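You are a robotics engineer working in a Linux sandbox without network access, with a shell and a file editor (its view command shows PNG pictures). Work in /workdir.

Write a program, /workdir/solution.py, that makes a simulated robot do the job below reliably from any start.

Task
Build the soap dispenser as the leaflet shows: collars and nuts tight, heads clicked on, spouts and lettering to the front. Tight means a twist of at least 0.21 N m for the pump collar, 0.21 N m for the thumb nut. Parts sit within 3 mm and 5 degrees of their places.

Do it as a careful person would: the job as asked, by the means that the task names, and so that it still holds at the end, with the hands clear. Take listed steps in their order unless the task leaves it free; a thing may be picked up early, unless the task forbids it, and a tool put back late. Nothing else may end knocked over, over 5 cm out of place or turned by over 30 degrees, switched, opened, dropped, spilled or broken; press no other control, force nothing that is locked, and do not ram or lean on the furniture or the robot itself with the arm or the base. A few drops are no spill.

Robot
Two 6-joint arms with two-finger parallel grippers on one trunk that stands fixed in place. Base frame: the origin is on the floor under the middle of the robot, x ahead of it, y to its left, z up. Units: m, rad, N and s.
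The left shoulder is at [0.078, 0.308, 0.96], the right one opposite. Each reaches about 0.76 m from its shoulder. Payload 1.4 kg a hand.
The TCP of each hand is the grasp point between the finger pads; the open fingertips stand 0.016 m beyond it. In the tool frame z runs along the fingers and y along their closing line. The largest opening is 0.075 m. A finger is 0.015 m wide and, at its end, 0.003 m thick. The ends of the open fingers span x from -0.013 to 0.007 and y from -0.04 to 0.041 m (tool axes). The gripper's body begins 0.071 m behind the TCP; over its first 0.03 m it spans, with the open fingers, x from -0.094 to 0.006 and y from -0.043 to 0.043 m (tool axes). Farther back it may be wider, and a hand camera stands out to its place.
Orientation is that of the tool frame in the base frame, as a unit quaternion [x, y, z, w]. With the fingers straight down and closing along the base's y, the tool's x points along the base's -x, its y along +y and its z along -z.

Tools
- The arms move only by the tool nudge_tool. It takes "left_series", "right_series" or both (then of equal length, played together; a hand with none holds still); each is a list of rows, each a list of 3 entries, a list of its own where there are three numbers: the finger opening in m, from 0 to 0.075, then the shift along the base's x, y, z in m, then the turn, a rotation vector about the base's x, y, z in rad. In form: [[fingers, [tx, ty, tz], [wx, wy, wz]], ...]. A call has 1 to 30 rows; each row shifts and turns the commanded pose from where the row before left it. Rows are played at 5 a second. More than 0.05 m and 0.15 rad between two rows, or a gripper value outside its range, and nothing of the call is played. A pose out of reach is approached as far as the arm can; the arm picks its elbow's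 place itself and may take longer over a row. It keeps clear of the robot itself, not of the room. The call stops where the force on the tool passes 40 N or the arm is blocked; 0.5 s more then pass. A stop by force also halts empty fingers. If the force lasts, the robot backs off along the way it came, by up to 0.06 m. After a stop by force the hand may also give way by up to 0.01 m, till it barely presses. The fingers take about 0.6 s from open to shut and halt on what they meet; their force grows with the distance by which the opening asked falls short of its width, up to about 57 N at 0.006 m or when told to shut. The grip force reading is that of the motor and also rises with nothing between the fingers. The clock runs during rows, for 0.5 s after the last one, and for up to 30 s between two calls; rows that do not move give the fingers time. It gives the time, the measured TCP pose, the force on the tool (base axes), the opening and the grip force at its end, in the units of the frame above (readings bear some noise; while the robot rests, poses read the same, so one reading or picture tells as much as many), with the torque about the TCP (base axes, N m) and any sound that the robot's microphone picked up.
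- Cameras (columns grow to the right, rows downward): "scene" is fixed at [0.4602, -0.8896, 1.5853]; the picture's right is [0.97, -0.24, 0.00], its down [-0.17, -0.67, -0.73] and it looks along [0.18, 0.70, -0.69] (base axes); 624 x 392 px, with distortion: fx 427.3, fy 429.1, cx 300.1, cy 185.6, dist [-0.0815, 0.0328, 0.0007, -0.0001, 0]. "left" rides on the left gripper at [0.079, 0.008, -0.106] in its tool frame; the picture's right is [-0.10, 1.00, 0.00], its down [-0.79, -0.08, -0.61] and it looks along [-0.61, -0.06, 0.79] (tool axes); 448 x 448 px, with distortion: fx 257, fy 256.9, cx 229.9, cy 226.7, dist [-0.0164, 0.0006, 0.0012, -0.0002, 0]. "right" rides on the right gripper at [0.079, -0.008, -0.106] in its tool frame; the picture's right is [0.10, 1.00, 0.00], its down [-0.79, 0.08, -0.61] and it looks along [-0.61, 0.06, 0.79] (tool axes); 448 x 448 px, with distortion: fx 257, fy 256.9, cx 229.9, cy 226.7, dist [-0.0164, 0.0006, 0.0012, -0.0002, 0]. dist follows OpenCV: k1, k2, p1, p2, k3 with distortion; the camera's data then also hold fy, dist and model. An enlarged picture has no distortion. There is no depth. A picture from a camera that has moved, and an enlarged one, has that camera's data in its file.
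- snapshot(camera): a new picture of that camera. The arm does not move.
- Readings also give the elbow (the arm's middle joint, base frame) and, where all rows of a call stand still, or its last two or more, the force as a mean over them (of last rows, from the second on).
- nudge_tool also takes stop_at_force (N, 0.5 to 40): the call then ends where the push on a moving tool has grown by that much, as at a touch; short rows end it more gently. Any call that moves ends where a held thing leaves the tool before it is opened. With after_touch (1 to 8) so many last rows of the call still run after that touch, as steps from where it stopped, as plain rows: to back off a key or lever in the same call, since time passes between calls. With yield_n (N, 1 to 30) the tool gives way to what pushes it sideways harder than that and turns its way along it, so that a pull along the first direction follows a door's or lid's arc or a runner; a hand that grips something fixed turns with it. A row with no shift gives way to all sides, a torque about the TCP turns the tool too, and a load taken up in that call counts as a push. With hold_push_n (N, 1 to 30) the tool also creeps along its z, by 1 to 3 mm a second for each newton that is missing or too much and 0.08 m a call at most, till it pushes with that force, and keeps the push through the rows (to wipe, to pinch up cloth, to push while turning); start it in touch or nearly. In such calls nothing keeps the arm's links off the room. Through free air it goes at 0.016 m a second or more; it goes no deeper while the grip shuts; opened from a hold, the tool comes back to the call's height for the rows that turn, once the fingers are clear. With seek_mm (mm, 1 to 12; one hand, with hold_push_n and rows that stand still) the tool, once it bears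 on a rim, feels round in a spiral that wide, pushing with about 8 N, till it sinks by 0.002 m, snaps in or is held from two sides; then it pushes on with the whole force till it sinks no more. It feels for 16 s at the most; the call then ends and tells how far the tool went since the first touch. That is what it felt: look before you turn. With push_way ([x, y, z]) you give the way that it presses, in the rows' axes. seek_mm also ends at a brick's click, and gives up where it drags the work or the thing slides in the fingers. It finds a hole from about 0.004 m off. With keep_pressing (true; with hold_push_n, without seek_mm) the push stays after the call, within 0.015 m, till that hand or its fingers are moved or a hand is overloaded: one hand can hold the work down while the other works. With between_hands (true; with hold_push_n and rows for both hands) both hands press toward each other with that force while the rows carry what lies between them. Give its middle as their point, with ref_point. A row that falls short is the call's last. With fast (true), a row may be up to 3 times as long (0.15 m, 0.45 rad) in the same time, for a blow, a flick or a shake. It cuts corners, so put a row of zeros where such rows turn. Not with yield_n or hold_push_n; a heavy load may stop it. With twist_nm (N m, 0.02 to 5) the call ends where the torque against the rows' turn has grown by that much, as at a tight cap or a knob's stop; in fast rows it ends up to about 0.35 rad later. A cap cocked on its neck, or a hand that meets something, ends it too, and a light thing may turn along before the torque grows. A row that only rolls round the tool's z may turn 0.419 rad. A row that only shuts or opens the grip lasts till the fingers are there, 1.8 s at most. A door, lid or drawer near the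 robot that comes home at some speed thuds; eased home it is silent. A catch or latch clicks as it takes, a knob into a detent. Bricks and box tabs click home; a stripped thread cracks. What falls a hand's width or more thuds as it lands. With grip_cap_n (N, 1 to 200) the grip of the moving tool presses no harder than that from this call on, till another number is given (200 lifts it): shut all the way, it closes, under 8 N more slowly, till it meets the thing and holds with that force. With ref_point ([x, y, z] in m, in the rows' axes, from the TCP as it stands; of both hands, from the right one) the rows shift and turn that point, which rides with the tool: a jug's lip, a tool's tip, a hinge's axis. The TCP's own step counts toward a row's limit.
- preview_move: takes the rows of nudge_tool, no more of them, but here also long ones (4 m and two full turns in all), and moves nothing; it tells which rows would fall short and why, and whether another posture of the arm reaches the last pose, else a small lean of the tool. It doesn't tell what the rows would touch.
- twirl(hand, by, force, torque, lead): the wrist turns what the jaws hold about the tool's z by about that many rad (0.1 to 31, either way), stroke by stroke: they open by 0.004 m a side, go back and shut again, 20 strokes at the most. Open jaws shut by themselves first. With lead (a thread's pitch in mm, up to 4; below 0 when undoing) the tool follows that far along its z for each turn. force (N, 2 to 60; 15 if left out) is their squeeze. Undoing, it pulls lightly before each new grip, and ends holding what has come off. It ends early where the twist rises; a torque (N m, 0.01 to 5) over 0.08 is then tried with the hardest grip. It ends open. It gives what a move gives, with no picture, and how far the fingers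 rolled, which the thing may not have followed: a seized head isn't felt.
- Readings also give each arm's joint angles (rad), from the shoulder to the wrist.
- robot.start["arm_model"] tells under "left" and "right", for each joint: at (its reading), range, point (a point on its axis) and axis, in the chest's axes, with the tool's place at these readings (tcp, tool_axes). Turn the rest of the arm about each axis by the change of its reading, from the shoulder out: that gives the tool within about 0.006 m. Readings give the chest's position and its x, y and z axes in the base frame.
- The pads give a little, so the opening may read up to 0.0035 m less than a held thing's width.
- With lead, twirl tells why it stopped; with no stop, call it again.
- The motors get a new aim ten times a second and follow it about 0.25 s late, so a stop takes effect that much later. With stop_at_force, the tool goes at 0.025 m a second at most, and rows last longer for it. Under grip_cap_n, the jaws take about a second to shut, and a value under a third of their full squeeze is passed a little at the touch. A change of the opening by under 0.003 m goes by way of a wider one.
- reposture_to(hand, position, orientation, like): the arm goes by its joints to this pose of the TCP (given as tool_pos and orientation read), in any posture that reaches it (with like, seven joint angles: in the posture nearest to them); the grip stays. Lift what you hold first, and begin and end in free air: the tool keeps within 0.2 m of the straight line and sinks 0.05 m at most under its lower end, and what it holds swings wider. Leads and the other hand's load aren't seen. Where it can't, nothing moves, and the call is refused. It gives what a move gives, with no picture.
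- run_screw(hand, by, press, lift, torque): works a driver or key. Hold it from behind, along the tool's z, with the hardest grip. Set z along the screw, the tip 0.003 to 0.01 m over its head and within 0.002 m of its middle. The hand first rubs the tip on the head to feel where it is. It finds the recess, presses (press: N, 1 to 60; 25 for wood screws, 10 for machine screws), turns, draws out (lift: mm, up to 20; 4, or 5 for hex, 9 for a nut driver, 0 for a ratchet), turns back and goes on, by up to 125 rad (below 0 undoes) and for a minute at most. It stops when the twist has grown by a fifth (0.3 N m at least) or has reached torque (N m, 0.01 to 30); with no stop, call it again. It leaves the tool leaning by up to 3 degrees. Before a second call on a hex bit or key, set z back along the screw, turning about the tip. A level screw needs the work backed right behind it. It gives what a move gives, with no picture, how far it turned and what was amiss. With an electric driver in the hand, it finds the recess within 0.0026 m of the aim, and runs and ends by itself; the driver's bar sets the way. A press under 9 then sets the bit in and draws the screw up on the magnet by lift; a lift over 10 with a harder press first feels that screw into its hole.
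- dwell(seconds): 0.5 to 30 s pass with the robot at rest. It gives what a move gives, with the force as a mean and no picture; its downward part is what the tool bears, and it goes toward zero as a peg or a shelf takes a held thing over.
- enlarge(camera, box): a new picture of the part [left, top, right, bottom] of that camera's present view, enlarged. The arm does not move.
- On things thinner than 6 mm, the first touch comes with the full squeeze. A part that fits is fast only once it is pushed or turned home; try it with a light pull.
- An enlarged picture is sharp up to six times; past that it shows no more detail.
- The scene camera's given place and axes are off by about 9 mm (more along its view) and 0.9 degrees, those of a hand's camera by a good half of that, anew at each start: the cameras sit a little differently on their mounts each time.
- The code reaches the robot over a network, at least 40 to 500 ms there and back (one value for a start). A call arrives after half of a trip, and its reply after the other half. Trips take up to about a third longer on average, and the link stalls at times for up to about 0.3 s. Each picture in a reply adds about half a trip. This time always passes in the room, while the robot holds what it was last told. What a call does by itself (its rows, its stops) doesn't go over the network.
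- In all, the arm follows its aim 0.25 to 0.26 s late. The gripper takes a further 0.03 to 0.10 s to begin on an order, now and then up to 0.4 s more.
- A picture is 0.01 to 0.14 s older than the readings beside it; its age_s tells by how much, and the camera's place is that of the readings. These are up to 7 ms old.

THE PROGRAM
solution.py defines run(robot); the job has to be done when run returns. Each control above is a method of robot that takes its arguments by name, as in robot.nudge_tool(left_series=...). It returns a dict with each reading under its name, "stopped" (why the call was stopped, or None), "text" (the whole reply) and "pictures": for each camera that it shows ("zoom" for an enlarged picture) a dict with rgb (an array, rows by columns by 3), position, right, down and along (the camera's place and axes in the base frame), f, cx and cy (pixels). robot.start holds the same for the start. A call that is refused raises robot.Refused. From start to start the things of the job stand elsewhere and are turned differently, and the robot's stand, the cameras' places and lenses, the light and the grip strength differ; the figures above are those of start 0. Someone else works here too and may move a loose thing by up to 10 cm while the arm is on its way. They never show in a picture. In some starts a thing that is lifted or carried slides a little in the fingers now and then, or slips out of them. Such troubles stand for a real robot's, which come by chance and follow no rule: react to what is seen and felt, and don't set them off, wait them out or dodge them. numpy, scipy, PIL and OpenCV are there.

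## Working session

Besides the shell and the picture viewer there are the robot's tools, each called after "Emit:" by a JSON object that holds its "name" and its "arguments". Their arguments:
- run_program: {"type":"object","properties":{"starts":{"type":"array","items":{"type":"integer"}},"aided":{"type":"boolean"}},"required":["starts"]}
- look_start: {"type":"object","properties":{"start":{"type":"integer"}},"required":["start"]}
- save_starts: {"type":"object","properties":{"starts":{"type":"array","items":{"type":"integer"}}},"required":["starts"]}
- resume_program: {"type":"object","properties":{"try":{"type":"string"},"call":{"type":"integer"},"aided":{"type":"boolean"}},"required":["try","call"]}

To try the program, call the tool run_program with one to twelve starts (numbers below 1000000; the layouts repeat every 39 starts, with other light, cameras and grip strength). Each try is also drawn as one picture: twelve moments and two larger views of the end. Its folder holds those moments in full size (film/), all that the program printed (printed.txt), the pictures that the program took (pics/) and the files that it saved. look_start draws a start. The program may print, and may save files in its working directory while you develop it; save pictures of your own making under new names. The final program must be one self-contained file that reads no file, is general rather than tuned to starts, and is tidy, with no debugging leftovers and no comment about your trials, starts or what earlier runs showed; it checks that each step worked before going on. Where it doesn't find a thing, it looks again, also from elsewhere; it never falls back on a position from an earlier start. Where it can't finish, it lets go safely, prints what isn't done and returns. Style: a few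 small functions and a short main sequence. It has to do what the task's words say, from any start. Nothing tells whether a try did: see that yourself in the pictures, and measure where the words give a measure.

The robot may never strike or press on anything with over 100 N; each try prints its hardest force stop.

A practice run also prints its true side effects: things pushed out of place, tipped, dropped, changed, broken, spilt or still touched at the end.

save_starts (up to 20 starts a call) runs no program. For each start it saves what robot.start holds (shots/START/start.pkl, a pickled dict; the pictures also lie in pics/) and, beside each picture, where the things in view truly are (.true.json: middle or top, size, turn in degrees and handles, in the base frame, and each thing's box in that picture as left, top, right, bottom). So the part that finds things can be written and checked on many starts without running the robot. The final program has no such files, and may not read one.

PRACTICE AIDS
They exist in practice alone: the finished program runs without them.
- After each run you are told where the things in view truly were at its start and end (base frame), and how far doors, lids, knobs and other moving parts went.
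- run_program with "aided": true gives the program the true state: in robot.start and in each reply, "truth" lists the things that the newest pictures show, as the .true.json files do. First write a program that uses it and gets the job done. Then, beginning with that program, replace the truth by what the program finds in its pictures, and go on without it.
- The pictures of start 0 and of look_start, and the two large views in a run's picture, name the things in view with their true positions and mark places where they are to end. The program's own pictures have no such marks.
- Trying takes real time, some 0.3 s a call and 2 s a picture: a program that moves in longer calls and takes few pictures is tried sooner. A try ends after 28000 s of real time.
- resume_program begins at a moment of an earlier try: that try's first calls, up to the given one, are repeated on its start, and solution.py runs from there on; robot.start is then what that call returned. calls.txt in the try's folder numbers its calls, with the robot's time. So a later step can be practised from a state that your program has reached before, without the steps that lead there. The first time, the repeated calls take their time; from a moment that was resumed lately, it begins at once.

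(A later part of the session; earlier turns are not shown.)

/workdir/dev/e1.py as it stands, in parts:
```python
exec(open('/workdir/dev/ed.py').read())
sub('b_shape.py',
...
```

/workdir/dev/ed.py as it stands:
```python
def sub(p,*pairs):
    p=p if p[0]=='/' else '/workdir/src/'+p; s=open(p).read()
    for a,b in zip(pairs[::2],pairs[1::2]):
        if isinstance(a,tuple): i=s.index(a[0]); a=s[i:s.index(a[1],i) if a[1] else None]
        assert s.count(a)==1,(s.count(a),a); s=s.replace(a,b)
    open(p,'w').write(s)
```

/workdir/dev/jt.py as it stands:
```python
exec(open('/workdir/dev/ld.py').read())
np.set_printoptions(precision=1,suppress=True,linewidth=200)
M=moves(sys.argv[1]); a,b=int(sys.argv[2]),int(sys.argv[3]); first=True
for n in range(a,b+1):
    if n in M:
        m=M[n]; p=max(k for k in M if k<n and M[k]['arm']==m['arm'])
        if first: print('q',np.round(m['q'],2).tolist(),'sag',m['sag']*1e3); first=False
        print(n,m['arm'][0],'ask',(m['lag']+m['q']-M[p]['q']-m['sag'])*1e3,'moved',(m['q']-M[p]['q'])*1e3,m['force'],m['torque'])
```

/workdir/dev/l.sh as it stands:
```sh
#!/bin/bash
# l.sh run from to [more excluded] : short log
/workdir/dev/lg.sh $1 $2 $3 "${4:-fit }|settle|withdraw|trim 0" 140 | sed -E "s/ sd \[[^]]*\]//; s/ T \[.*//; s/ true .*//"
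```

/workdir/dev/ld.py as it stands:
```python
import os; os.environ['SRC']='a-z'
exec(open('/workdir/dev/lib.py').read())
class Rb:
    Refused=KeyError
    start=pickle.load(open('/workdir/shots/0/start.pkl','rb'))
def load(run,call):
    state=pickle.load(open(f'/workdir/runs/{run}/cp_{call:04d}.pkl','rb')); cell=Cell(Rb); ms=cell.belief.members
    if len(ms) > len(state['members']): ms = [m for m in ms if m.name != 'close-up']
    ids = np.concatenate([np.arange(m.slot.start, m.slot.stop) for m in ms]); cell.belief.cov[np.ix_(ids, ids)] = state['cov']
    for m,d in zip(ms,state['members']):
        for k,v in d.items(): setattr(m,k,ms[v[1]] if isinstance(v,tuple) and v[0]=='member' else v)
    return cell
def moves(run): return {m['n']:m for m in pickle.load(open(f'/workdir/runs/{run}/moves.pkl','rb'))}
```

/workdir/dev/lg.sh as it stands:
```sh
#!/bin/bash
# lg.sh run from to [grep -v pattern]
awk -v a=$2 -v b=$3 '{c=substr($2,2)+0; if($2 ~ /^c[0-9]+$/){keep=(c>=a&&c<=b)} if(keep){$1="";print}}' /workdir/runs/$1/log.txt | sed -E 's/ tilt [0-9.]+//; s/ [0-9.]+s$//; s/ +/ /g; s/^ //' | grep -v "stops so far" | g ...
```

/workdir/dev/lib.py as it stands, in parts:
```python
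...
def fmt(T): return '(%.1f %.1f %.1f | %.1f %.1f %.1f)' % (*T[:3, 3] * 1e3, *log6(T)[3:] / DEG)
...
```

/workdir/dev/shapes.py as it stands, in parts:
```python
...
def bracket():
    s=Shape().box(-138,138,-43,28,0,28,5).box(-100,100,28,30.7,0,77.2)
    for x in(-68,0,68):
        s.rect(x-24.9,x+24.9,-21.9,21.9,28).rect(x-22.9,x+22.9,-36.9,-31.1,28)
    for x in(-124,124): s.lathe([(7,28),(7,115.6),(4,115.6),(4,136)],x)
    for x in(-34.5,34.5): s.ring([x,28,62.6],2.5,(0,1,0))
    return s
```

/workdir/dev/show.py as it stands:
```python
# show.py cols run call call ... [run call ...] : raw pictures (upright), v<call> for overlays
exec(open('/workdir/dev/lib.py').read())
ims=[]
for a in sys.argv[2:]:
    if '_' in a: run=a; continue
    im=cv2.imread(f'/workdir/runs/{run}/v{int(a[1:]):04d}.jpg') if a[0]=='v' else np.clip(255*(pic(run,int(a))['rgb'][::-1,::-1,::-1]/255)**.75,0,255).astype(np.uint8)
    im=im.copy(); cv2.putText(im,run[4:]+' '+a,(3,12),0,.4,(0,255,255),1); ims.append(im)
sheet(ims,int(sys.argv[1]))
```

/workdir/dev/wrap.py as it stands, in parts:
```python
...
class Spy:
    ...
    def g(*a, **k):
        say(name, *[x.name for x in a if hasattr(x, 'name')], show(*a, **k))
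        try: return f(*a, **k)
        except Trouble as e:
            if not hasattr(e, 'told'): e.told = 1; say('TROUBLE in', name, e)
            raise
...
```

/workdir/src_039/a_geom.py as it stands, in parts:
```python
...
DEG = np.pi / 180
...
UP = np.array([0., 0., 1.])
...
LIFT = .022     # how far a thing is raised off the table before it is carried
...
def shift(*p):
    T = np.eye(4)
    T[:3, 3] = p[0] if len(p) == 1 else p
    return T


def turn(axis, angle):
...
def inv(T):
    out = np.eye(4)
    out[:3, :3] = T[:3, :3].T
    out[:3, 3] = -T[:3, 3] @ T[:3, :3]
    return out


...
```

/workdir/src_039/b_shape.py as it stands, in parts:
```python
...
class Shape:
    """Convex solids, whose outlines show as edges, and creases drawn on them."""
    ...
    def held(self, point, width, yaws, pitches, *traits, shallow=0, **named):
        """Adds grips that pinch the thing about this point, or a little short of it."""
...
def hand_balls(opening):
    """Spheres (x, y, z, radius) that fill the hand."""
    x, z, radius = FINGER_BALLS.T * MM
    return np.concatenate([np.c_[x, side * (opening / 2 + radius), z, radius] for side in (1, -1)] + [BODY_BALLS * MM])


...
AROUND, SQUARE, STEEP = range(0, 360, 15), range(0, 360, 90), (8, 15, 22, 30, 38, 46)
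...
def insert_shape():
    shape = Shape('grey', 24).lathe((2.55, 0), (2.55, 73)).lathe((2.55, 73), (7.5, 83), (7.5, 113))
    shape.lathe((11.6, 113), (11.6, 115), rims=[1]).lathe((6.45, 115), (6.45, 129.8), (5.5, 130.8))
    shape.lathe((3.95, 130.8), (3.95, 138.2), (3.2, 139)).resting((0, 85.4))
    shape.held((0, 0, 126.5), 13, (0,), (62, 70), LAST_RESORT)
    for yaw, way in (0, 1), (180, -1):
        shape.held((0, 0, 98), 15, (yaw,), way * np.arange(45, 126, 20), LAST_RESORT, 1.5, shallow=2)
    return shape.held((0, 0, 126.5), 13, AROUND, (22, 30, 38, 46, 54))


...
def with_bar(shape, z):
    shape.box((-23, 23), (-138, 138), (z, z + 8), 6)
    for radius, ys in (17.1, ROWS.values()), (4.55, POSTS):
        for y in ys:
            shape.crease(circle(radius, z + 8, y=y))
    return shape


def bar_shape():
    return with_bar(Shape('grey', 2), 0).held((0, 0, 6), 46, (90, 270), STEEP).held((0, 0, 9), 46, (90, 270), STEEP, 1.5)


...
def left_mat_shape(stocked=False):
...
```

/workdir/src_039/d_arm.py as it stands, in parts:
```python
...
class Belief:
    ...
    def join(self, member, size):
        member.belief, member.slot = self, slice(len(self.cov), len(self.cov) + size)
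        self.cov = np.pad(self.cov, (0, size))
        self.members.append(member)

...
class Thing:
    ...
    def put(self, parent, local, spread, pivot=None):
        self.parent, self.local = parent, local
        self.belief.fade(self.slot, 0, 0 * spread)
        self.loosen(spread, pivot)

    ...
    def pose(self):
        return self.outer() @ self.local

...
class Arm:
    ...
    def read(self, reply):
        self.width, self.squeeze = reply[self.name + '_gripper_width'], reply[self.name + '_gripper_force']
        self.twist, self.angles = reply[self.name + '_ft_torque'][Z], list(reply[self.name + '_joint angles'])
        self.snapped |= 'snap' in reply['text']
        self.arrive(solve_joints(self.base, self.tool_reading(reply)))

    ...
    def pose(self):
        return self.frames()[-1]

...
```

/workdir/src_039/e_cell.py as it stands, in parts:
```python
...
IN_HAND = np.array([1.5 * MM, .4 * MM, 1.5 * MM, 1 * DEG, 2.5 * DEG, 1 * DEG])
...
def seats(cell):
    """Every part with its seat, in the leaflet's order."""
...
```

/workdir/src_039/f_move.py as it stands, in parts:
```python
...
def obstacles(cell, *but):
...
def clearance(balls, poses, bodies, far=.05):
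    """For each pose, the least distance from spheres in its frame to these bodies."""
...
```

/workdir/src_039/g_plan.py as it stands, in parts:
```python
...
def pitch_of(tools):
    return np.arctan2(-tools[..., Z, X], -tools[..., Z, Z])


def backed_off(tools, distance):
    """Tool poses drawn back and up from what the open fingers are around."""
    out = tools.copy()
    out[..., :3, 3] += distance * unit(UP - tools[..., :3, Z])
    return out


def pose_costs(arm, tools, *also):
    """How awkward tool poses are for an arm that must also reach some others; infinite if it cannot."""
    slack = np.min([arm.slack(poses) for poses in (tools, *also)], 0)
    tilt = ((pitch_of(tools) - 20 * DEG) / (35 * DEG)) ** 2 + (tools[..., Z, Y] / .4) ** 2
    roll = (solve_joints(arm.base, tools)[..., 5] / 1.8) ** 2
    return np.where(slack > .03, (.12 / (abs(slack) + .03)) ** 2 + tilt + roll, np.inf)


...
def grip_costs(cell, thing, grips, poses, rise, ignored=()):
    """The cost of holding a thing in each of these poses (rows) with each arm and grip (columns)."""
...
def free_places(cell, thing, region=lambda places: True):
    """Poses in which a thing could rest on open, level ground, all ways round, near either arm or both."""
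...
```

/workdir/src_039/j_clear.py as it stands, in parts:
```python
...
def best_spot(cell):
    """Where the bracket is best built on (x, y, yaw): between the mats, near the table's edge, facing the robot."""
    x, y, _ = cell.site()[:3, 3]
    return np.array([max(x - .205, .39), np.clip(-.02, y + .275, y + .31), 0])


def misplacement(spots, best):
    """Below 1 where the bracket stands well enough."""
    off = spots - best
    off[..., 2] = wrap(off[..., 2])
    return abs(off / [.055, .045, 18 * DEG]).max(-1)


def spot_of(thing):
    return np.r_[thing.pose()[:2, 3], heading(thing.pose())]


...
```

```bash
cd /workdir; dev/l.sh 039_start33 519 612 | grep "grip 0.0\|STOPPED" | cut -c1-100; grep "c592" runs/039_start33/log.txt | head -2 | cut -c1-500; dev/l.sh 039_start34 470 510 | grep -v "check_br\|FAILED" | cut -c1-150| head -30;  python3 dev/jt.py 039_start33 521 528 | cut -c1-200; python3 dev/jt.py 039_start33 588 593 | cut -c1-200; python3 dev/show.py 4 039_start33 v521 v523 v545 v567 v589 v608 v611 039_start34 v480
```

```text
c527 grip 0.0 -> 21.3 50N
c549 grip 0.0 -> 21.0 50N
c571 grip 0.0 -> 21.3 50N
c592 STOPPED stopped in row 1 (right hand): the force on the tool passed its limit at 40 N (the read
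c609 grip 0.0 -> 11.5 50N
 952.8 c592 STOPPED stopped in row 1 (right hand): the force on the tool passed its limit at 40 N (the readings are from after the stop); the commanded pose is now the measured one
 952.8 c592    > stopped in row 1 (right hand): the force on the tool passed its limit at 40 N (the readings are from after the stop); the commanded pose is now the measured one
c471 SEAT insert 1 True (0.8 0.4 0.1 | 0.2 0.2 -0.3)
c471 let_go right
c473 grip 25.3 -> 25.5 0N
c476 SEAT insert 1 True (0.2 -0.0 0.5 | 0.0 0.4 -0.0)
c476 CHECKPOINT insert 1
c476 plan insert 2 right w13 z126 yaw 14 pitch 37 slack 1.07 -> yaw 40 pitch 37 slack 1.03 final
c476 pick right insert 2
c483 trim 3 (1.53 1.40 0.04 | 0.07 -0.36 0.22) -> (-0.21 -0.18 1.55 | -0.19 -0.06 0.01)
c484 grip 0.0 -> 21.1 57N
c484 TROUBLE in pick the insert 2 is not where it should be
c484 recover
c486 grip 67.2 -> 67.2 0N
c489 grip 33.1 -> 32.9 0N
c492 lose insert 2
c495 find_again insert 2
c498 discover r insert 2 sc 0.39 tint 0.98 n 88 sur 0.1 (584.3 -230.0 760.9 | -0.3 0.4 -0.5)
c498 plan insert 2 right w13 z126 yaw 14 pitch 38 slack 1.08 -> yaw 40 pitch 37 slack 1.03 final
c498 pick right insert 2
c505 trim 3 (2.76 0.67 0.49 | 0.07 -0.44 0.38) -> (0.22 -0.90 -1.76 | -0.04 0.50 0.20)
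c506 grip 0.0 -> 11.4 57N
c508 enter right
c510 post_observer right
q [-0.06, 0.7, -0.18, -1.34, 0.06, 0.03] sag [ 0.  -2.3 -5.5  3.   1.4  0. ]
522 r ask [  -3.6  136.6  -28.7 -130.1    5.2  -23.6] moved [  -0.9  104.9   -3.7 -118.3    2.9  -11.8] [-8.6, 1.2, 0.1] [-0.05, 0.09, -0.01]
524 r ask [-1.5  2.9 -3.5  3.2  1.8  8.9] moved [ 2.6  6.9  0.4 -3.5  0.9 10.2] [1.0, 0.0, -0.4] [0.01, 0.0, 0.03]
525 r ask [-0.8 -2.8 -0.5  1.2  1.4  7.1] moved [ 0.4  0.4 -0.8  0.6  2.9  7.1] [-1.7, 0.5, 0.6] [0.03, 0.04, 0.02]
526 r ask [-0.1 -2.8  0.2 -0.2  0.1  9.5] moved [ 1.1 -0.9  0.9 -1.7 -0.4  9.9] [0.4, -0.3, -1.7] [0.0, 0.02, 0.01]
527 r ask [-1.2 -1.9 -0.7  1.5  0.5 -0.5] moved [ 0.4 -1.1  1.   0.  -0.3 -0.3] [1.1, -0.5, -0.3] [-0.01, 0.02, 0.02]
q [-0.06, 0.71, -0.2, -1.33, 0.06, 0.04] sag [ 0.  -3.3 -5.4  3.1  1.   0. ]
588 r ask [ -12.   128.6  -18.1 -133.2   22.2   -0.8] moved [  -2.9  100.     0.4 -112.7    8.1   -1. ] [-8.7, 0.4, 0.3] [-0.03, 0.08, 0.0]
590 r ask [-1.2  2.9 -2.6 -1.3  3.1  8.4] moved [ 0.8  5.3  3.4 -6.7  1.5  9.5] [3.0, 0.8, 0.9] [0.01, 0.06, -0.03]
591 r ask [-0.  -2.8 -0.  -0.1  0.   4.1] moved [ 1.9 -2.5 -0.1  0.6 -1.6  3.1] [4.5, 0.5, 1.7] [0.02, 0.06, 0.01]
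```

View /workdir/dev/v.png

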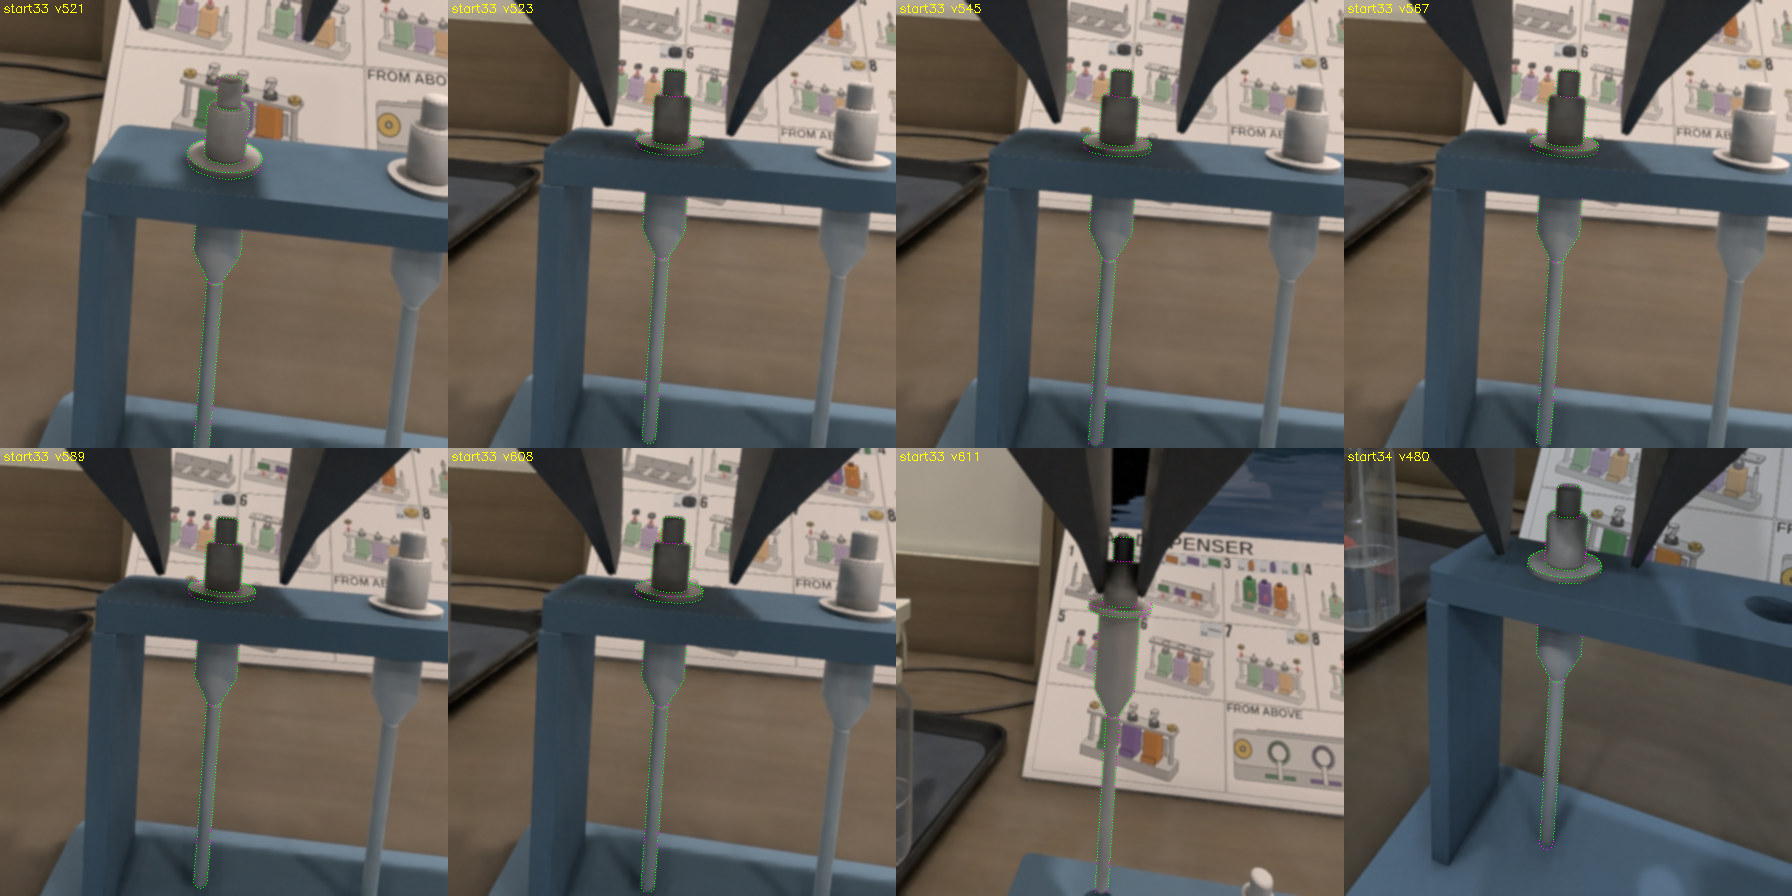

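```bash
cd /workdir; sed -i 's/(0, 0, 126.5)/(0, 0, 127.8)/' src/b_shape.py; dev/l.sh 039_start32 425 452 xxx | grep -v "check_br\|FAILED" | cut -c1-150| head -50; echo; dev/l.sh 039_start37 340 365 xxx| grep -v "check_br\|FAILED" | cut -c1-150| head -50
```

```text
c425 trim 4 (-1.89 -0.78 0.67 | -0.63 -0.16 -0.13) -> (0.26 -0.27 -0.32 | -0.60 -0.23 -0.12)
c426 fit l bracket OK sc 0.61 tint 1.00 n 609 sur 3.7 moved (-1.22 -0.71 0.10 | -0.07 0.12 -0.13)
c426 fit l green plate OK sc 0.63 tint 1.00 n 57 sur 0.5 moved (-0.02 -0.05 -0.03 | 0.02 0.01 -0.00)
c426 fit l purple plate OK sc 0.55 tint 0.70 n 131 sur 0.6 moved (-0.02 -0.07 0.02 | -0.00 -0.00 0.01)
c426 fit l orange plate BAD none moved (0.00 0.00 0.00 | 0.00 0.00 0.00)
c426 fit l orange refill BAD none moved (0.00 0.00 0.00 | 0.00 0.00 0.00)
c426 fit l purple refill OK sc 0.41 tint 1.00 n 227 sur 1.5 moved (0.02 0.03 0.05 | 0.02 -0.01 0.01)
c426 SEAT purple refill True (2.7 -0.4 24.5 | 0.4 -0.2 0.1)
c428 trim 2 (-1.97 -0.60 0.55 | -0.66 -0.07 -0.13) -> (0.25 -0.36 -0.44 | -0.47 -0.44 -0.09)
c429 fit r bracket OK sc 0.37 tint 1.00 n 501 sur 3.7 moved (0.13 0.85 0.09 | -0.00 -0.05 -0.13)
c429 fit r green plate OK sc 0.43 tint 1.00 n 29 sur 0.3 moved (0.04 -0.08 -0.03 | 0.03 -0.01 0.08)
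c429 fit r purple plate OK sc 0.38 tint 1.00 n 160 sur 1.4 moved (0.09 -0.16 0.02 | -0.02 -0.07 0.08)
c429 fit r orange plate OK sc 0.59 tint 1.00 n 51 sur 1.9 moved (0.00 -0.20 0.09 | 0.01 -0.01 0.05)
c429 fit r orange refill OK sc 0.42 tint 0.92 n 96 sur 0.9 moved (-0.11 -0.09 -0.11 | -0.05 0.07 0.02)
c429 fit r purple refill OK sc 0.40 tint 1.00 n 160 sur 5.0 moved (0.01 -0.38 -0.52 | -0.05 0.01 0.07)
c430 fit l bracket OK sc 0.53 tint 1.00 n 567 sur 3.9 moved (0.57 0.19 -0.28 | 0.01 0.04 0.01)
c430 fit l green plate OK sc 0.58 tint 1.00 n 46 sur 0.3 moved (0.02 -0.07 -0.05 | 0.01 0.01 0.01)
c430 fit l purple plate OK sc 0.55 tint 0.90 n 132 sur 0.4 moved (0.02 -0.09 0.00 | -0.01 -0.00 0.03)
c430 fit l orange plate BAD none moved (0.00 0.00 0.00 | 0.00 0.00 0.00)
c430 fit l orange refill BAD none moved (0.00 0.00 0.00 | 0.00 0.00 0.00)
c430 fit l purple refill OK sc 0.42 tint 0.98 n 228 sur 1.1 moved (-0.00 0.03 0.03 | 0.02 0.00 0.00)
c430 SEAT purple refill True (1.1 -2.0 24.9 | 0.1 0.1 0.1)
c434 trim 4 (-0.28 0.99 0.12 | -0.43 -0.41 -0.09) -> (-0.03 -0.50 0.10 | -0.85 -0.62 -0.03)
c435 fit l bracket OK sc 0.54 tint 1.00 n 536 sur 4.4 moved (0.71 0.50 -0.23 | 0.02 0.07 0.05)
c435 fit l green plate OK sc 0.59 tint 1.00 n 50 sur 0.3 moved (-0.08 -0.02 0.04 | 0.01 -0.00 0.03)
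c435 fit l purple plate OK sc 0.57 tint 0.80 n 132 sur 0.4 moved (-0.00 -0.09 0.03 | -0.02 0.00 0.03)
c435 fit l orange plate BAD none moved (0.00 0.00 0.00 | 0.00 0.00 0.00)
c435 fit l orange refill BAD none moved (0.00 0.00 0.00 | 0.00 0.00 0.00)
c435 fit l purple refill OK sc 0.39 tint 0.95 n 229 sur 1.6 moved (0.00 0.03 0.04 | 0.01 0.00 -0.00)
c435 SEAT purple refill True (1.4 -0.9 24.5 | 0.6 0.2 -0.1)
c443 sink 8.5 4 False 8 moved (4.11 -6.38 -4.22 | 0.67 0.52 0.16) F [-5.2, 4.1, 9.0]
c444 fit r bracket OK sc 0.39 tint 1.00 n 503 sur 1.5 moved (-0.02 -0.06 -0.07 | -0.01 -0.06 -0.24)
c444 fit r green plate OK sc 0.47 tint 1.00 n 24 sur 0.2 moved (-0.01 -0.10 -0.01 | 0.04 -0.01 0.05)
c444 fit r purple plate OK sc 0.43 tint 1.00 n 162 sur 1.3 moved (-0.01 -0.24 0.05 | 0.02 -0.04 0.12)
c444 fit r orange plate OK sc 0.60 tint 1.00 n 43 sur 1.2 moved (-0.01 -0.17 0.09 | 0.01 -0.01 0.05)
c444 fit r orange refill OK sc 0.42 tint 0.92 n 96 sur 1.0 moved (-0.08 -0.05 -0.10 | -0.05 0.03 -0.02)
c444 fit r purple refill OK sc 0.44 tint 0.86 n 141 sur 5.2 moved (1.94 -0.86 1.60 | -0.41 -0.32 0.05)
c445 fit l bracket OK sc 0.60 tint 0.79 n 421 sur 6.7 moved (1.09 1.28 -1.11 | 0.15 -0.00 0.01)
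c445 fit l green plate OK sc 0.60 tint 1.00 n 39 sur 0.7 moved (0.07 -0.12 -0.18 | 0.01 0.01 -0.01)
c445 fit l purple plate OK sc 0.49 tint 1.00 n 133 sur 0.6 moved (0.03 -0.06 -0.11 | -0.00 -0.00 0.03)
c445 fit l orange plate OK sc 0.60 tint 0.80 n 39 sur 0.5 moved (-0.06 0.02 0.13 | 0.00 0.02 -0.01)
c445 fit l orange refill BAD none moved (0.00 0.00 0.00 | 0.00 0.00 0.00)
c445 fit l purple refill OK sc 0.41 tint 0.93 n 193 sur 2.5 moved (0.08 0.37 0.02 | 0.12 -0.04 -0.02)
c445 SEAT purple refill True (6.2 -7.8 22.4 | 0.8 0.6 0.1)
c445 TROUBLE in enter the purple refill has come down beside its seat
c445 recover
c450 grip 50.0 -> 49.4 0N

c340 fit l bracket OK sc 0.59 tint 1.00 n 48 sur 0.5 moved (1.06 -0.24 0.33 | -0.06 -0.14 -0.02)
c340 fit l purple plate BAD none moved (0.00 0.00 0.00 | 0.00 0.00 0.00)
c340 fit l orange plate OK sc 0.53 tint 0.50 n 138 sur 3.8 moved (0.08 -1.07 -0.05 | -0.05 0.07 0.03)
c340 fit l orange refill OK sc 0.47 tint 0.80 n 234 sur 0.4 moved (0.01 -0.00 -0.01 | 0.01 -0.01 0.03)
c340 SEAT orange refill True (3.0 1.0 26.6 | 2.5 0.3 -0.2)
c346 trim 6 (-2.05 -1.92 -1.61 | -2.95 -0.39 0.23) -> (2.21 -3.23 -4.48 | -3.51 -0.78 0.28)
c351 sink 13.5 4 True 5 moved (0.29 -2.30 -16.19 | -0.35 0.74 -0.28) F [-1.9, 1.9, 1.8]
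c351 push_home
c358 sink 25.3 2 False 6 moved (-1.73 -1.67 -0.80 | 0.16 0.15 -0.31) F [-8.3, 8.8, 4.3]
c359 fit r bracket OK sc 0.34 tint 0.91 n 800 sur 1.6 moved (-0.58 0.33 -0.07 | 0.01 -0.10 -0.16)
c359 fit r purple plate OK sc 0.36 tint 1.00 n 118 sur 0.6 moved (0.06 0.06 0.02 | -0.04 -0.06 -0.05)
c359 fit r orange plate OK sc 0.49 tint 1.00 n 143 sur 1.0 moved (0.03 0.18 -0.00 | -0.06 0.01 -0.02)
c359 fit r orange refill OK sc 0.43 tint 1.00 n 143 sur 7.9 moved (2.05 0.63 2.87 | -0.08 -0.11 -0.06)
c360 fit l bracket OK sc 0.56 tint 0.44 n 69 sur 4.1 moved (1.52 -0.32 0.13 | -0.14 -0.21 0.01)
c360 fit l purple plate BAD none moved (0.00 0.00 0.00 | 0.00 0.00 0.00)
c360 fit l orange plate OK sc 0.54 tint 0.50 n 140 sur 2.4 moved (0.08 -0.43 -0.17 | 0.01 -0.01 0.02)
c360 fit l orange refill OK sc 0.48 tint 0.82 n 188 sur 2.2 moved (-0.01 0.38 -0.81 | 0.08 0.00 -0.01)
c360 SEAT orange refill True (6.9 -6.7 21.1 | -1.2 -0.6 -0.1)
c360 TROUBLE in push_home the orange refill has come down beside its seat
c360 recover
c365 grip 69.0 -> 68.9 0N
```

```bash
cd /workdir; dev/l.sh 039_start106 935 985 | grep -v "check_br" | cut -c1-150| head -40; cat src/j_clear.py
```

```text
c936 SEAT collar 3 True (-0.0 -0.0 0.8 | 0.1 -0.1 -0.0)
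c937 grip 0.0 -> 29.9 7N
c938 stroke right 13 miss (0.05 -1.14 0.10 | 0.05 -0.22 -0.77) F [-6.6, -3.3, 0.1]
c940 grip 45.0 -> 45.5 0N
c942 SEAT collar 3 True (0.0 0.0 0.1 | 0.0 -0.0 0.0)
c944 trim 2 (-1.76 -1.72 -4.52 | -0.20 0.30 0.01) -> (2.19 0.37 1.17 | 0.50 -1.02 -0.14)
c945 grip 0.0 -> 30.0 60N
c949 TIGHTEN True 0.08 5 (0.09 0.95 0.19 | 0.03 0.12 -8.01) F [4.0, 0.8, 0.4]
c951 grip 45.0 -> 45.2 0N
c952 SEAT collar 3 True (-0.0 0.1 0.1 | -0.0 -0.1 0.0)
c953 CHECKPOINT collar 3
c953 FAILED lock bar : no grip brings the lock bar to its place
c953 recover
c955 grip 67.4 -> 67.2 0N
c958 grip 57.2 -> 56.9 0N
c959 lose lock bar
c962 find_again lock bar
c964 discover l lock bar sc 0.59 tint 0.86 n 378 sur 0.5 (446.9 233.6 766.2 | -0.2 -0.1 -2.2)
c964 plan lock bar left w46 z6 yaw -92 pitch 38 slack 0.34 -> yaw -88 pitch 38 slack 0.46 final
c964 pick left lock bar
c971 trim 3 (1.56 -2.35 -1.05 | -0.03 -0.24 -0.49) -> (0.82 -0.62 2.22 | 0.67 -0.29 -0.64)
c972 grip 0.0 -> 45.6 60N
c974 enter left
c976 post_observer left
c979 SEAT lock bar True (-9.0 4.6 39.1 | 2.2 1.9 -0.5)
c985 trim 6 (9.20 -4.16 9.91 | -2.15 -1.99 0.51) -> (0.84 -1.24 0.82 | -1.42 0.11 0.02)


# ---------------------------------------------------------------- bringing the bracket within reach of both hands

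TRAIL = .26     # a bracket dragged by one post trails like a cart with wheels this far behind it


def best_spot(cell):
    """Where the bracket is best built on (x, y, yaw): between the mats, near the table's edge, facing the robot."""
    x, y, _ = cell.site()[:3, 3]
    return np.array([max(x - .205, .39), np.clip(-.02, y + .275, y + .31), 0])


def misplacement(spots, best):
    """Below 1 where the bracket stands well enough."""
    off = spots - best
    off[..., 2] = wrap(off[..., 2])
    return abs(off / [.055, .045, 18 * DEG]).max(-1)


def spot_of(thing):
    return np.r_[thing.pose()[:2, 3], heading(thing.pose())]


def dragged(spots, post, way, length):
    """Where the bracket ends if a post is drawn along a line, at the angle way to the line from the other post."""
    outward = spots[..., 2] + np.sign(post) * np.pi / 2
    left = 2 * np.arctan(np.tan(way / 2) * np.exp(-length / TRAIL))
    place = (spots[..., 0] + 1j * spots[..., 1] + abs(post) * np.exp(1j * outward)
             + np.exp(1j * (outward + way)) * (length - abs(post) * np.exp(-1j * left)))
    return np.stack([place.real, place.imag, spots[..., 2] + way - left], -1)


def floor_plan(cell):
    """A function that tells how much room the bracket has at spots."""
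    grid = np.moveaxis(np.mgrid[.1:.9:.004, -.5:.5:.004, :1], 0, -1)[:, :, 0] + UP * (TABLE + .004)
    room = np.min([thing.shape.distance(apply(inv(thing.pose()), grid))
                   for thing in cell.known(cell.bracket) if not thing.parent], 0)
    local = apply(inv(cell.site()), grid)
    room = np.min([room, cell.fence.distance(local + .1 * UP), local[..., X] + .31], 0)
    rim = np.add.outer([-.043, .031], 1j * np.linspace(-.137, .137, 8)).ravel()

    def room_at(spots):
        points = spots[..., :1] + 1j * spots[..., 1:2] + rim * np.exp(1j * spots[..., 2:])
        cells = (np.stack([points.real, points.imag], -1) - grid[0, 0, :2]) / .004 + .5
        rows, columns = np.moveaxis(np.clip(cells.astype(int), 0, np.array(room.shape) - 1), -1, 0)
        return room[rows, columns].min(-1)
    return room_at


def plan_drags(cell, first_drags):
    """Of the first drags (post, way, length) that a hand can make, the one that starts the shortest series."""
    room_at, best, spots, firsts, costs = floor_plan(cell), best_spot(cell), spot_of(cell.bracket)[None], None, np.zeros(1)
    drags = np.array(np.meshgrid(np.array(POSTS) * MM, np.arange(-120, 121, 15) * DEG, np.arange(.02, .17, .02), indexing='ij'))
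    margin = min(room_at(spots)[0] - .004, .008)
    for _ in range(9):
        ends = dragged(spots[:, None, None, None], *drags)
        post = ends[..., :2] + drags[0, ..., None] * np.stack([-np.sin(ends[..., 2]), np.cos(ends[..., 2])], -1)
        reach = np.min([np.linalg.norm(post - arm.base[:2], axis=-1) for arm in cell.arms], 0)
        room = np.minimum.accumulate(room_at(ends), -1)
        free = (room > margin) & (np.maximum.accumulate(reach, -1) < .68)
        parents, *which = np.nonzero(free if firsts is not None else free & first_drags(drags, ends[0], free[0]))
        if not len(parents):
            break
        spots, made = ends[(parents, *which)], drags[(slice(None), *which)].T
        firsts = made if firsts is None else firsts[parents]
        costs = costs[parents] + np.maximum(.025 - room[(parents, *which)], 0) * 15 + abs(made[:, 1]) ** 4 / 100
        off = misplacement(spots, best)
        if off.min() < .6:
            return firsts[np.where(off < .6, costs + off, np.inf).argmin()]
        order = np.argsort(costs + abs(wrap(spots[:, 2])) / .6 + np.linalg.norm(spots[:, :2] - best[:2], axis=1) / .12)
        kept = order[np.sort(np.unique((spots[order] // [.015, .015, .1]) @ [1, 1e3, 1e6], return_index=True)[1])[:250]]
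        spots, firsts, costs = spots[kept], firsts[kept], costs[kept]
    raise Trouble('there is no room to turn the bracket round')


def post_shift(bracket, post, way, length):
    return length * (bracket.pose() @ turn(Z, np.sign(post) * np.pi / 2 + way))[:3, X]


def drag_costs(cell, drags):
    """The cost of each drag (rows) with each arm and grip (columns)."""
    bracket = cell.bracket
    tools, start = np.array([grip.tool for grip in bracket.shape.grips]), bracket.pose()
    poses = np.array([start] + [shift(post_shift(bracket, *drag)) @ start for drag in drags])
    costs = grip_costs(cell, bracket, bracket.shape.grips, poses, 0)
    costs = costs[0] + costs[1:]
    for row, drag, (x, y, yaw) in zip(costs, drags, dragged(spot_of(bracket), *drags.T)):
        end = inv(shift(x, y, TABLE) @ turn(Z, yaw)) @ shift(post_shift(bracket, *drag)) @ start
        fits = (tools[:, Y, 3] * drag[0] > 0) & (clearance(hand_balls(.024), end @ tools, [(bracket.shape, np.eye(4))]) > 0)
        row[~np.tile(fits, 2)] = np.inf
    return costs


def drag(cell, post, way, length):
    bracket = cell.bracket
    side, index = divmod(drag_costs(cell, np.array([[post, way, length]])).argmin(), len(bracket.shape.grips))
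    arm, grip = cell.arms[side], bracket.shape.grips[index]
    reach_around(cell, arm, bracket, grip)
    arm.grip(0, 20)
    start, step, pull = arm.pose(), post_shift(bracket, post, way, length), 3 + 3 * abs(np.cos(way))
    drawn = lambda: unit(step) @ (arm.pose() - start)[:3, 3]
    try:
        for _ in range(4):
            arm.slide(shift(step) @ start, pace=.25, lead=arm.pushing(pull * unit(step)))
            if length - drawn() < .008:
                break
            pull = min(pull + (length - drawn()) / .008, 11)
    finally:
        x, y, yaw = dragged(spot_of(bracket), post, way, drawn())
        bracket.put(None, shift(x, y, TABLE) @ turn(Z, yaw), doubt(5, .5, .2, 7), apply(arm.pose(), PINCH))
    let_go(cell, arm, grip.width + .012, .1)
    view_from(cell, arm, centre(bracket), .33, 0, 20)
    see(cell, arm, bracket, doubt(2, .2, .1, 1))


def park(cell, thing, region=lambda places: True):
    """Puts a thing out of the way, upright if it can stand, a refill beside the left mat; tells whether there was room."""
    aside = lambda places: (apply(inv(cell.site()), places)[:, Y] > .55) | (thing not in cell.refills)
    places = free_places(cell, thing, lambda places: region(places) & aside(places))
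    if len(places):
        set_down(cell, *bring(cell, thing, places[places[:, Z, Z] > places[:, Z, Z].max() - .1], LIFT))
    return len(places) > 0


def clear_way(cell, thing, goals, rise):
    """Puts aside the loose things that keep the hands from a part or from its goal poses."""
    ends = np.array([centre(thing), goals[0, :3, 3]])
    away = lambda places: np.linalg.norm(places[..., None, :2] - ends[:, :2], axis=-1).min(-1)

    def cost(ignored):
        grips, start = first_grips(cell, thing, ignored)
        return (start + np.minimum(grip_costs(cell, thing, grips, goals, rise, ignored).min(0), 12)).min()

    for _ in range(3):
        near = [other for other in cell.known(thing, cell.bracket, *cell.mats) if not other.parent and away(centre(other)) < .24]
        if not near or (now := cost([])) < 6 or now <= cost(near) + 5:
            return
        other = max(near, key=lambda other: (cost([each for each in near if each is not other]), -away(centre(other))))
        if not park(cell, other, lambda places: away(places) > max(away(centre(other)) + .05, .17)):
            return


def hook_behind(thing, yaw, pitch, roll, depth):
    """The tool pose in which the shut fingers slant over a round part and reach so deep down behind it."""
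    beyond = np.ptp(thing.shape.points[:, Y]) / 2 + .003 + depth * np.tan(pitch + 10 * DEG)
    tip = apply(thing.pose(), (thing.shape.points[:, Z].max() - depth) * UP) + beyond * turn(Z, yaw)[:3, X]
    return hand_at(tip, yaw, pitch) @ turn(Z, roll) @ shift(-FINGERTIP)


def rake(cell, thing):
    """Draws a low, round part that no grip reaches out of its nook."""
    if thing not in cell.collars + cell.nuts or first_grips(cell, thing)[1].min() < 12:
        return
    draws = list(itertools.product(np.arange(-60, 61, 10) * DEG, (.045, .065, .085)))
    hooks = list(itertools.product(np.arange(36, 65, 4) * DEG, (np.pi / 2, -np.pi / 2), (.004, .008)))
    steps = np.array([shift(-length * turn(Z, yaw)[:3, X]) for yaw, length in draws])
    tools, bodies = np.array([[hook_behind(thing, yaw, *hook) for hook in hooks] for yaw, _ in draws]), obstacles(cell, thing)
    poses = tools, shift(.006 * UP) @ tools, steps[:, None] @ tools
    costs = (grip_costs(cell, thing, thing.shape.grips, steps @ thing.pose(), LIFT).min(1)[:, None]
             + sum(crowding(way.reshape(-1, 4, 4), 0, bodies) for way in poses).reshape(tools.shape[:2])
             - 750 * np.array(hooks)[:, 2] + [pose_costs(arm, *poses) for arm in cell.arms])
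    side, draw, hook = np.unravel_index(costs.argmin(), costs.shape)
    if not np.isfinite(costs.min()):
        return
    arm, step, tool = cell.arms[side], steps[draw], inv(thing.pose()) @ poses[1][draw, hook]
    take_turn(cell, arm)
    arm.grip(0, LIGHT_GRIP)
    go(cell, arm, thing.pose() @ tool @ shift(0, 0, -.06))
    see(cell, arm, thing, doubt(2, .2, .2, 2))
    arm.slide(thing.pose() @ tool, pace=.2)
    arm.trim(thing.pose() @ tool, FINGERTIP, 4 * CLOSE, tries=3)
    arm.sink(.005, 1)
    arm.slide(step @ arm.pose(), pace=.15, lead=arm.pushing(unit(step[:3, 3]) - UP))
    thing.put(None, step @ thing.pose(), doubt(8, .4, .3, 20))
    arm.slide(backed_off(arm.pose(), .04))
    arm.opening = WIDEST
    view_from(cell, arm, centre(thing), .22, 0, 20)
    see(cell, arm, thing, doubt(2, .2, .2, 2))


def make_room(cell):
    """Clears the refills from around the bracket and drags it to where both hands can work on it."""
    bracket, placed = cell.bracket, lambda: misplacement(spot_of(cell.bracket), best_spot(cell)) < 1
    for refill in sorted(cell.refills, key=lambda refill: -centre(refill)[Y]):
        near = bracket.shape.distance(apply(inv(bracket.pose()), centre(refill))) < .13
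        x, y, _ = apply(inv(cell.site()), centre(refill))
        if not refill.parent and x < .06 and y < .49 and (near or not placed()):
            clear_way(cell, refill, refill.pose()[None], LIFT)
            park(cell, refill)

    def first_drags(drags, ends, free):
        free = free.copy()
        free[free] = drag_costs(cell, drags[:, free].T).min(1) < 25
        return free

    for _ in range(14):
        if placed():
            return
        drag(cell, *plan_drags(cell, first_drags))
    raise Trouble('the bracket does not come round')
```

```bash
cd /workdir; cat > dev/t.py <<'EOF'
exec(open('/workdir/dev/ld.py').read())
for run in sorted(glob.glob('runs/039_*')):
    run=run[5:]
    import re
    m=re.search(r'c(\d+) CHECKPOINT collar 3',open(f'runs/{run}/log.txt').read())
    if not m: continue
    cell=load(run,int(m[1])); cell.mats[0].shape=left_mat_shape(); b=cell.bar; s=cell.seats[b]
    a=grip_costs(cell,b,b.shape.grips,b.pose()[None],LIFT)[0]; e=grip_costs(cell,b,b.shape.grips,s.pose()@b.shape.turns,s.clear+.018).min(0)
    print(run,fmt(b.local),'%.1f %.1f %.1f'%(a.min(),e.min(),(a+e).min()))
    if '106' in run:
        print(a,e)
        tools=b.pose()@np.array([g.tool for g in b.shape.grips])
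        for sh,T in obstacles(cell,b):
            c=clearance(hand_balls(.058),tools,[(sh,T)])
            if c.min()<.003: print([t.name for t in cell.things if t.shape is sh],c*1e3)
EOF
python3 dev/t.py
```

```text
039_start106 (0.0 -0.2 8.1 | 0.1 -1.1 0.1) 0.8 0.7 inf
[1.09 1.12 1.28 1.78  inf 0.78 0.77 0.84 1.03 1.37 2.56 2.56 2.7  3.18  inf  inf 2.25 2.21 2.26 2.43 2.75 3.34  inf  inf  inf  inf  inf  inf  inf  inf  inf  inf  inf  inf  inf  inf  inf  inf  inf
  inf  inf  inf  inf  inf] [ inf  inf  inf  inf  inf  inf  inf  inf  inf  inf  inf  inf  inf  inf  inf  inf  inf  inf  inf  inf  inf  inf  inf 1.17 0.75 0.74 1.89  inf 1.17 0.75 0.74 1.89  inf 2.8  2.26 2.23 2.72  inf  inf
 2.8  2.26 2.23 2.72  inf]
039_start30 (-0.1 -0.0 8.1 | 0.1 -0.6 0.0) 0.7 0.4 1.1
039_start31 (-0.1 -0.1 8.2 | 0.1 -0.2 0.0) 0.8 0.4 1.3
039_start32 (0.2 -0.1 7.8 | -0.3 -2.2 0.0) 0.5 0.4 1.1
039_start33 (0.2 -0.0 7.7 | -0.4 -3.2 -0.0) 0.7 0.5 1.6
039_start34 (-0.0 0.1 8.1 | -0.0 -0.7 -0.1) 0.8 0.3 1.3
039_start35 (0.0 -0.1 8.0 | 0.0 -1.8 0.1) 0.8 0.3 1.3
039_start36 (0.2 -0.4 8.0 | 0.1 -1.9 0.1) 0.8 0.3 1.2
039_start37 (0.3 0.1 8.1 | -0.3 -0.2 -0.1) 0.3 0.5 0.8
039_start38 (0.0 -0.0 8.1 | -0.0 -1.7 0.1) 0.8 0.2 1.4
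```

```bash
cd /workdir; cat > dev/t.py <<'EOF'
exec(open('/workdir/dev/ld.py').read())
import re
for run in sorted(glob.glob('runs/039_*')):
    run=run[5:]; L=open(f'runs/{run}/log.txt').read(); out=[]
    for tag in 'make_room','insert 3','collar 3':
        m=re.search(r'c(\d+) +CHECKPOINT '+tag,L)
        if not m: continue
        cell=load(run,int(m[1])); out.append('%s %.2f'%((spot_of(cell.bracket)*[1e3,1e3,1/DEG]).round(),misplacement(spot_of(cell.bracket),best_spot(cell))))
    print(run,(best_spot(cell)*1e3).round(),L.count('DRAGGED'),*out)
cell=load('039_start106',953); cell.mats[0].shape=left_mat_shape(); b=cell.bar; s=cell.seats[b]
T0=cell.bracket.local.copy(); n=len(b.shape.grips)
for x in (.42,.44,.46,.48,.50,.52):
    row=[]
    for y in (-.14,-.12,-.10,-.08,-.06,-.04,-.02,0):
        c=[]
        for yaw in (-15,0,15):
            cell.bracket.local=shift(x,y,T0[2,3])@turn(Z,yaw*DEG)
            tools=(s.pose()@b.shape.turns)[:,None]@np.array([g.tool for g in b.shape.grips])
            c.append(pose_costs(cell.left,tools,shift((s.clear+.018)*UP)@tools,backed_off(tools,.06)).min())
        row.append('/'.join('%.0f'%v for v in c))
    print(x,row)
EOF
python3 dev/t.py
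```

```text
039_start106 [441. -74.   0.] 2 [ 470. -103.    2.] 0.65 [478. -97.   3.] 0.67 [479. -99.   1.] 0.68
039_start29 [390. -20.   0.] 5 [408.  15.  -4.] 0.78
039_start30 [390.  53.   0.] 5 [400.  92.   9.] 0.81 [401.  92.  10.] 0.86 [402.  91.   8.] 0.83
039_start31 [444.   4.   0.] 6 [438.  -2.   1.] 0.19 [441.  -0.   1.] 0.11 [443.  -3.  -1.] 0.16
039_start32 [390. -78.   0.] 4 [408. -98.   3.] 0.48 [411. -98.   3.] 0.45 [ 411. -100.    2.] 0.49
039_start33 [438. -76.   0.] 5 [447. -73.  -1.] 0.14 [450. -70.   0.] 0.19 [449. -72.  -1.] 0.20
039_start34 [390. -17.   0.] 1 [381.  12.  -5.] 0.59 [383.  14.  -4.] 0.69 [386.  13.  -6.] 0.67
039_start35 [390. -84.   0.] 3 [390. -93.   3.] 0.26 [392. -93.   3.] 0.20 [392. -94.   2.] 0.21
039_start36 [390. -23.   0.] 4 [382. -44.   7.] 0.54 [387. -44.   7.] 0.49 [389. -45.   5.] 0.50
039_start37 [ 390. -129.    0.] 1 [ 426. -128.   -7.] 0.65 [ 428. -132.   -7.] 0.69 [ 428. -135.   -8.] 0.68
039_start38 [390. -45.   0.] 0 [376. -48. -11.] 0.64 [375. -50. -11.] 0.64 [376. -51. -13.] 0.72
039_start99 [438.   2.   0.] 1 [464.  20.  11.] 0.60 [468.  23.  12.] 0.65
0.42 ['1/0/0', '1/0/0', '1/0/0', '1/0/0', '1/0/0', '1/0/0', '1/0/0', '1/0/0']
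0.44 ['inf/1/0', '1/1/0', '1/0/0', '1/0/0', '1/0/0', '1/0/0', '1/0/0', '1/0/0']
0.46 ['inf/1/1', 'inf/1/0', 'inf/1/0', '1/1/0', '1/1/0', '1/0/0', '1/0/0', '1/0/0']
0.48 ['inf/inf/1', 'inf/1/1', 'inf/1/0', 'inf/1/0', 'inf/1/0', '2/1/0', '1/1/0', '1/1/0']
0.5 ['inf/inf/1', 'inf/inf/1', 'inf/3/1', 'inf/1/1', 'inf/1/0', 'inf/1/0', 'inf/1/0', 'inf/1/0']
0.52 ['inf/inf/inf', 'inf/inf/1', 'inf/inf/1', 'inf/inf/1', 'inf/3/1', 'inf/1/1', 'inf/1/0', 'inf/1/0']
```

```bash
cd /workdir; cat > dev/t.py <<'EOF'
exec(open('/workdir/dev/ed.py').read())
sub('b_shape.py','''    return with_bar(Shape('grey', 2), 0).held((0, 0, 6), 46, (90, 270), STEEP).held((0, 0, 9), 46, (90, 270), STEEP, 1.5)
''','''    shape = with_bar(Shape('grey', 2), 0)
    for y, z, cost in (0, 6, 0), (0, 9, 1.5), (25, 6, 2):
        shape.held((0, -y, z), 46, (90,), STEEP, cost).held((0, y, z), 46, (270,), STEEP, cost)
    return shape
''')
sub('j_clear.py','max(x - .205, .39)','max(x - .215, .39)','[.055, .045, 18 * DEG]','[.05, .045, 18 * DEG]')
EOF
python3 dev/t.py; cat > dev/t.py <<'EOF'
exec(open('/workdir/dev/ld.py').read())
cell=load('039_start106',953); cell.mats[0].shape=left_mat_shape(); b=cell.bar; s=cell.seats[b]
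T0=cell.bracket.local.copy()
a=grip_costs(cell,b,b.shape.grips,b.pose()[None],LIFT)[0]
for x in (.44,.46,.48,.50):
    row=[]
    for y in (-.14,-.12,-.10,-.08,-.06,-.04,-.02,0):
        c=[]
        for yaw in (-15,0,15):
            cell.bracket.local=shift(x,y,T0[2,3])@turn(Z,yaw*DEG)
            c.append((a+grip_costs(cell,b,b.shape.grips,s.pose()@b.shape.turns,s.clear+.018).min(0)).min())
        row.append('/'.join('%.0f'%v for v in c))
    print(x,row)
cell=load('039_start29',212); cell.mats[0].shape=left_mat_shape()
for t,arm in (cell.plates[1],cell.left),(cell.inserts[0],cell.right):
    old=t.parent,t.local
    for g in t.shape.grips[:12] if arm is cell.left else t.shape.grips[-5:]:
        t.put(arm,inv(g.tool),IN_HAND); arm.held=t; arm.width=g.width
        P=free_places(cell,t)
        print(t.name,round(g.width*1e3),round(pitch_of(g.tool)/DEG),len(P),grip_costs(cell,t,[g],P,LIFT).min().round(1))
    t.parent,t.local=old; arm.held=None
EOF
python3 dev/t.py
```

```text
0.44 ['9/4/3', '8/3/3', '7/3/1', '3/2/1', '3/1/1', '2/1/1', '2/1/1', '2/1/1']
0.46 ['9/8/3', '9/6/3', '8/3/3', '8/3/1', '5/2/1', '3/2/1', '3/2/1', '2/1/1']
0.48 ['9/8/6', '9/8/3', '9/6/3', '9/3/3', '9/3/2', '8/3/1', '8/2/1', '4/2/1']
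0.5 ['9/10/7', '9/8/6', '9/8/6', '9/8/3', '9/6/3', '9/3/3', '9/3/1', '9/3/1']
purple plate 44 8 288 inf
purple plate 44 15 288 inf
purple plate 44 22 288 inf
purple plate 44 30 288 inf
purple plate 44 38 288 inf
purple plate 44 46 288 inf
purple plate 4 8 288 inf
purple plate 4 15 288 inf
purple plate 4 22 288 inf
purple plate 4 30 288 inf
purple plate 4 38 288 inf
purple plate 4 46 288 inf
insert 1 13 22 1728 inf
insert 1 13 30 1728 inf
insert 1 13 38 1728 inf
insert 1 13 46 1728 3.9
insert 1 13 54 1728 3.1
```

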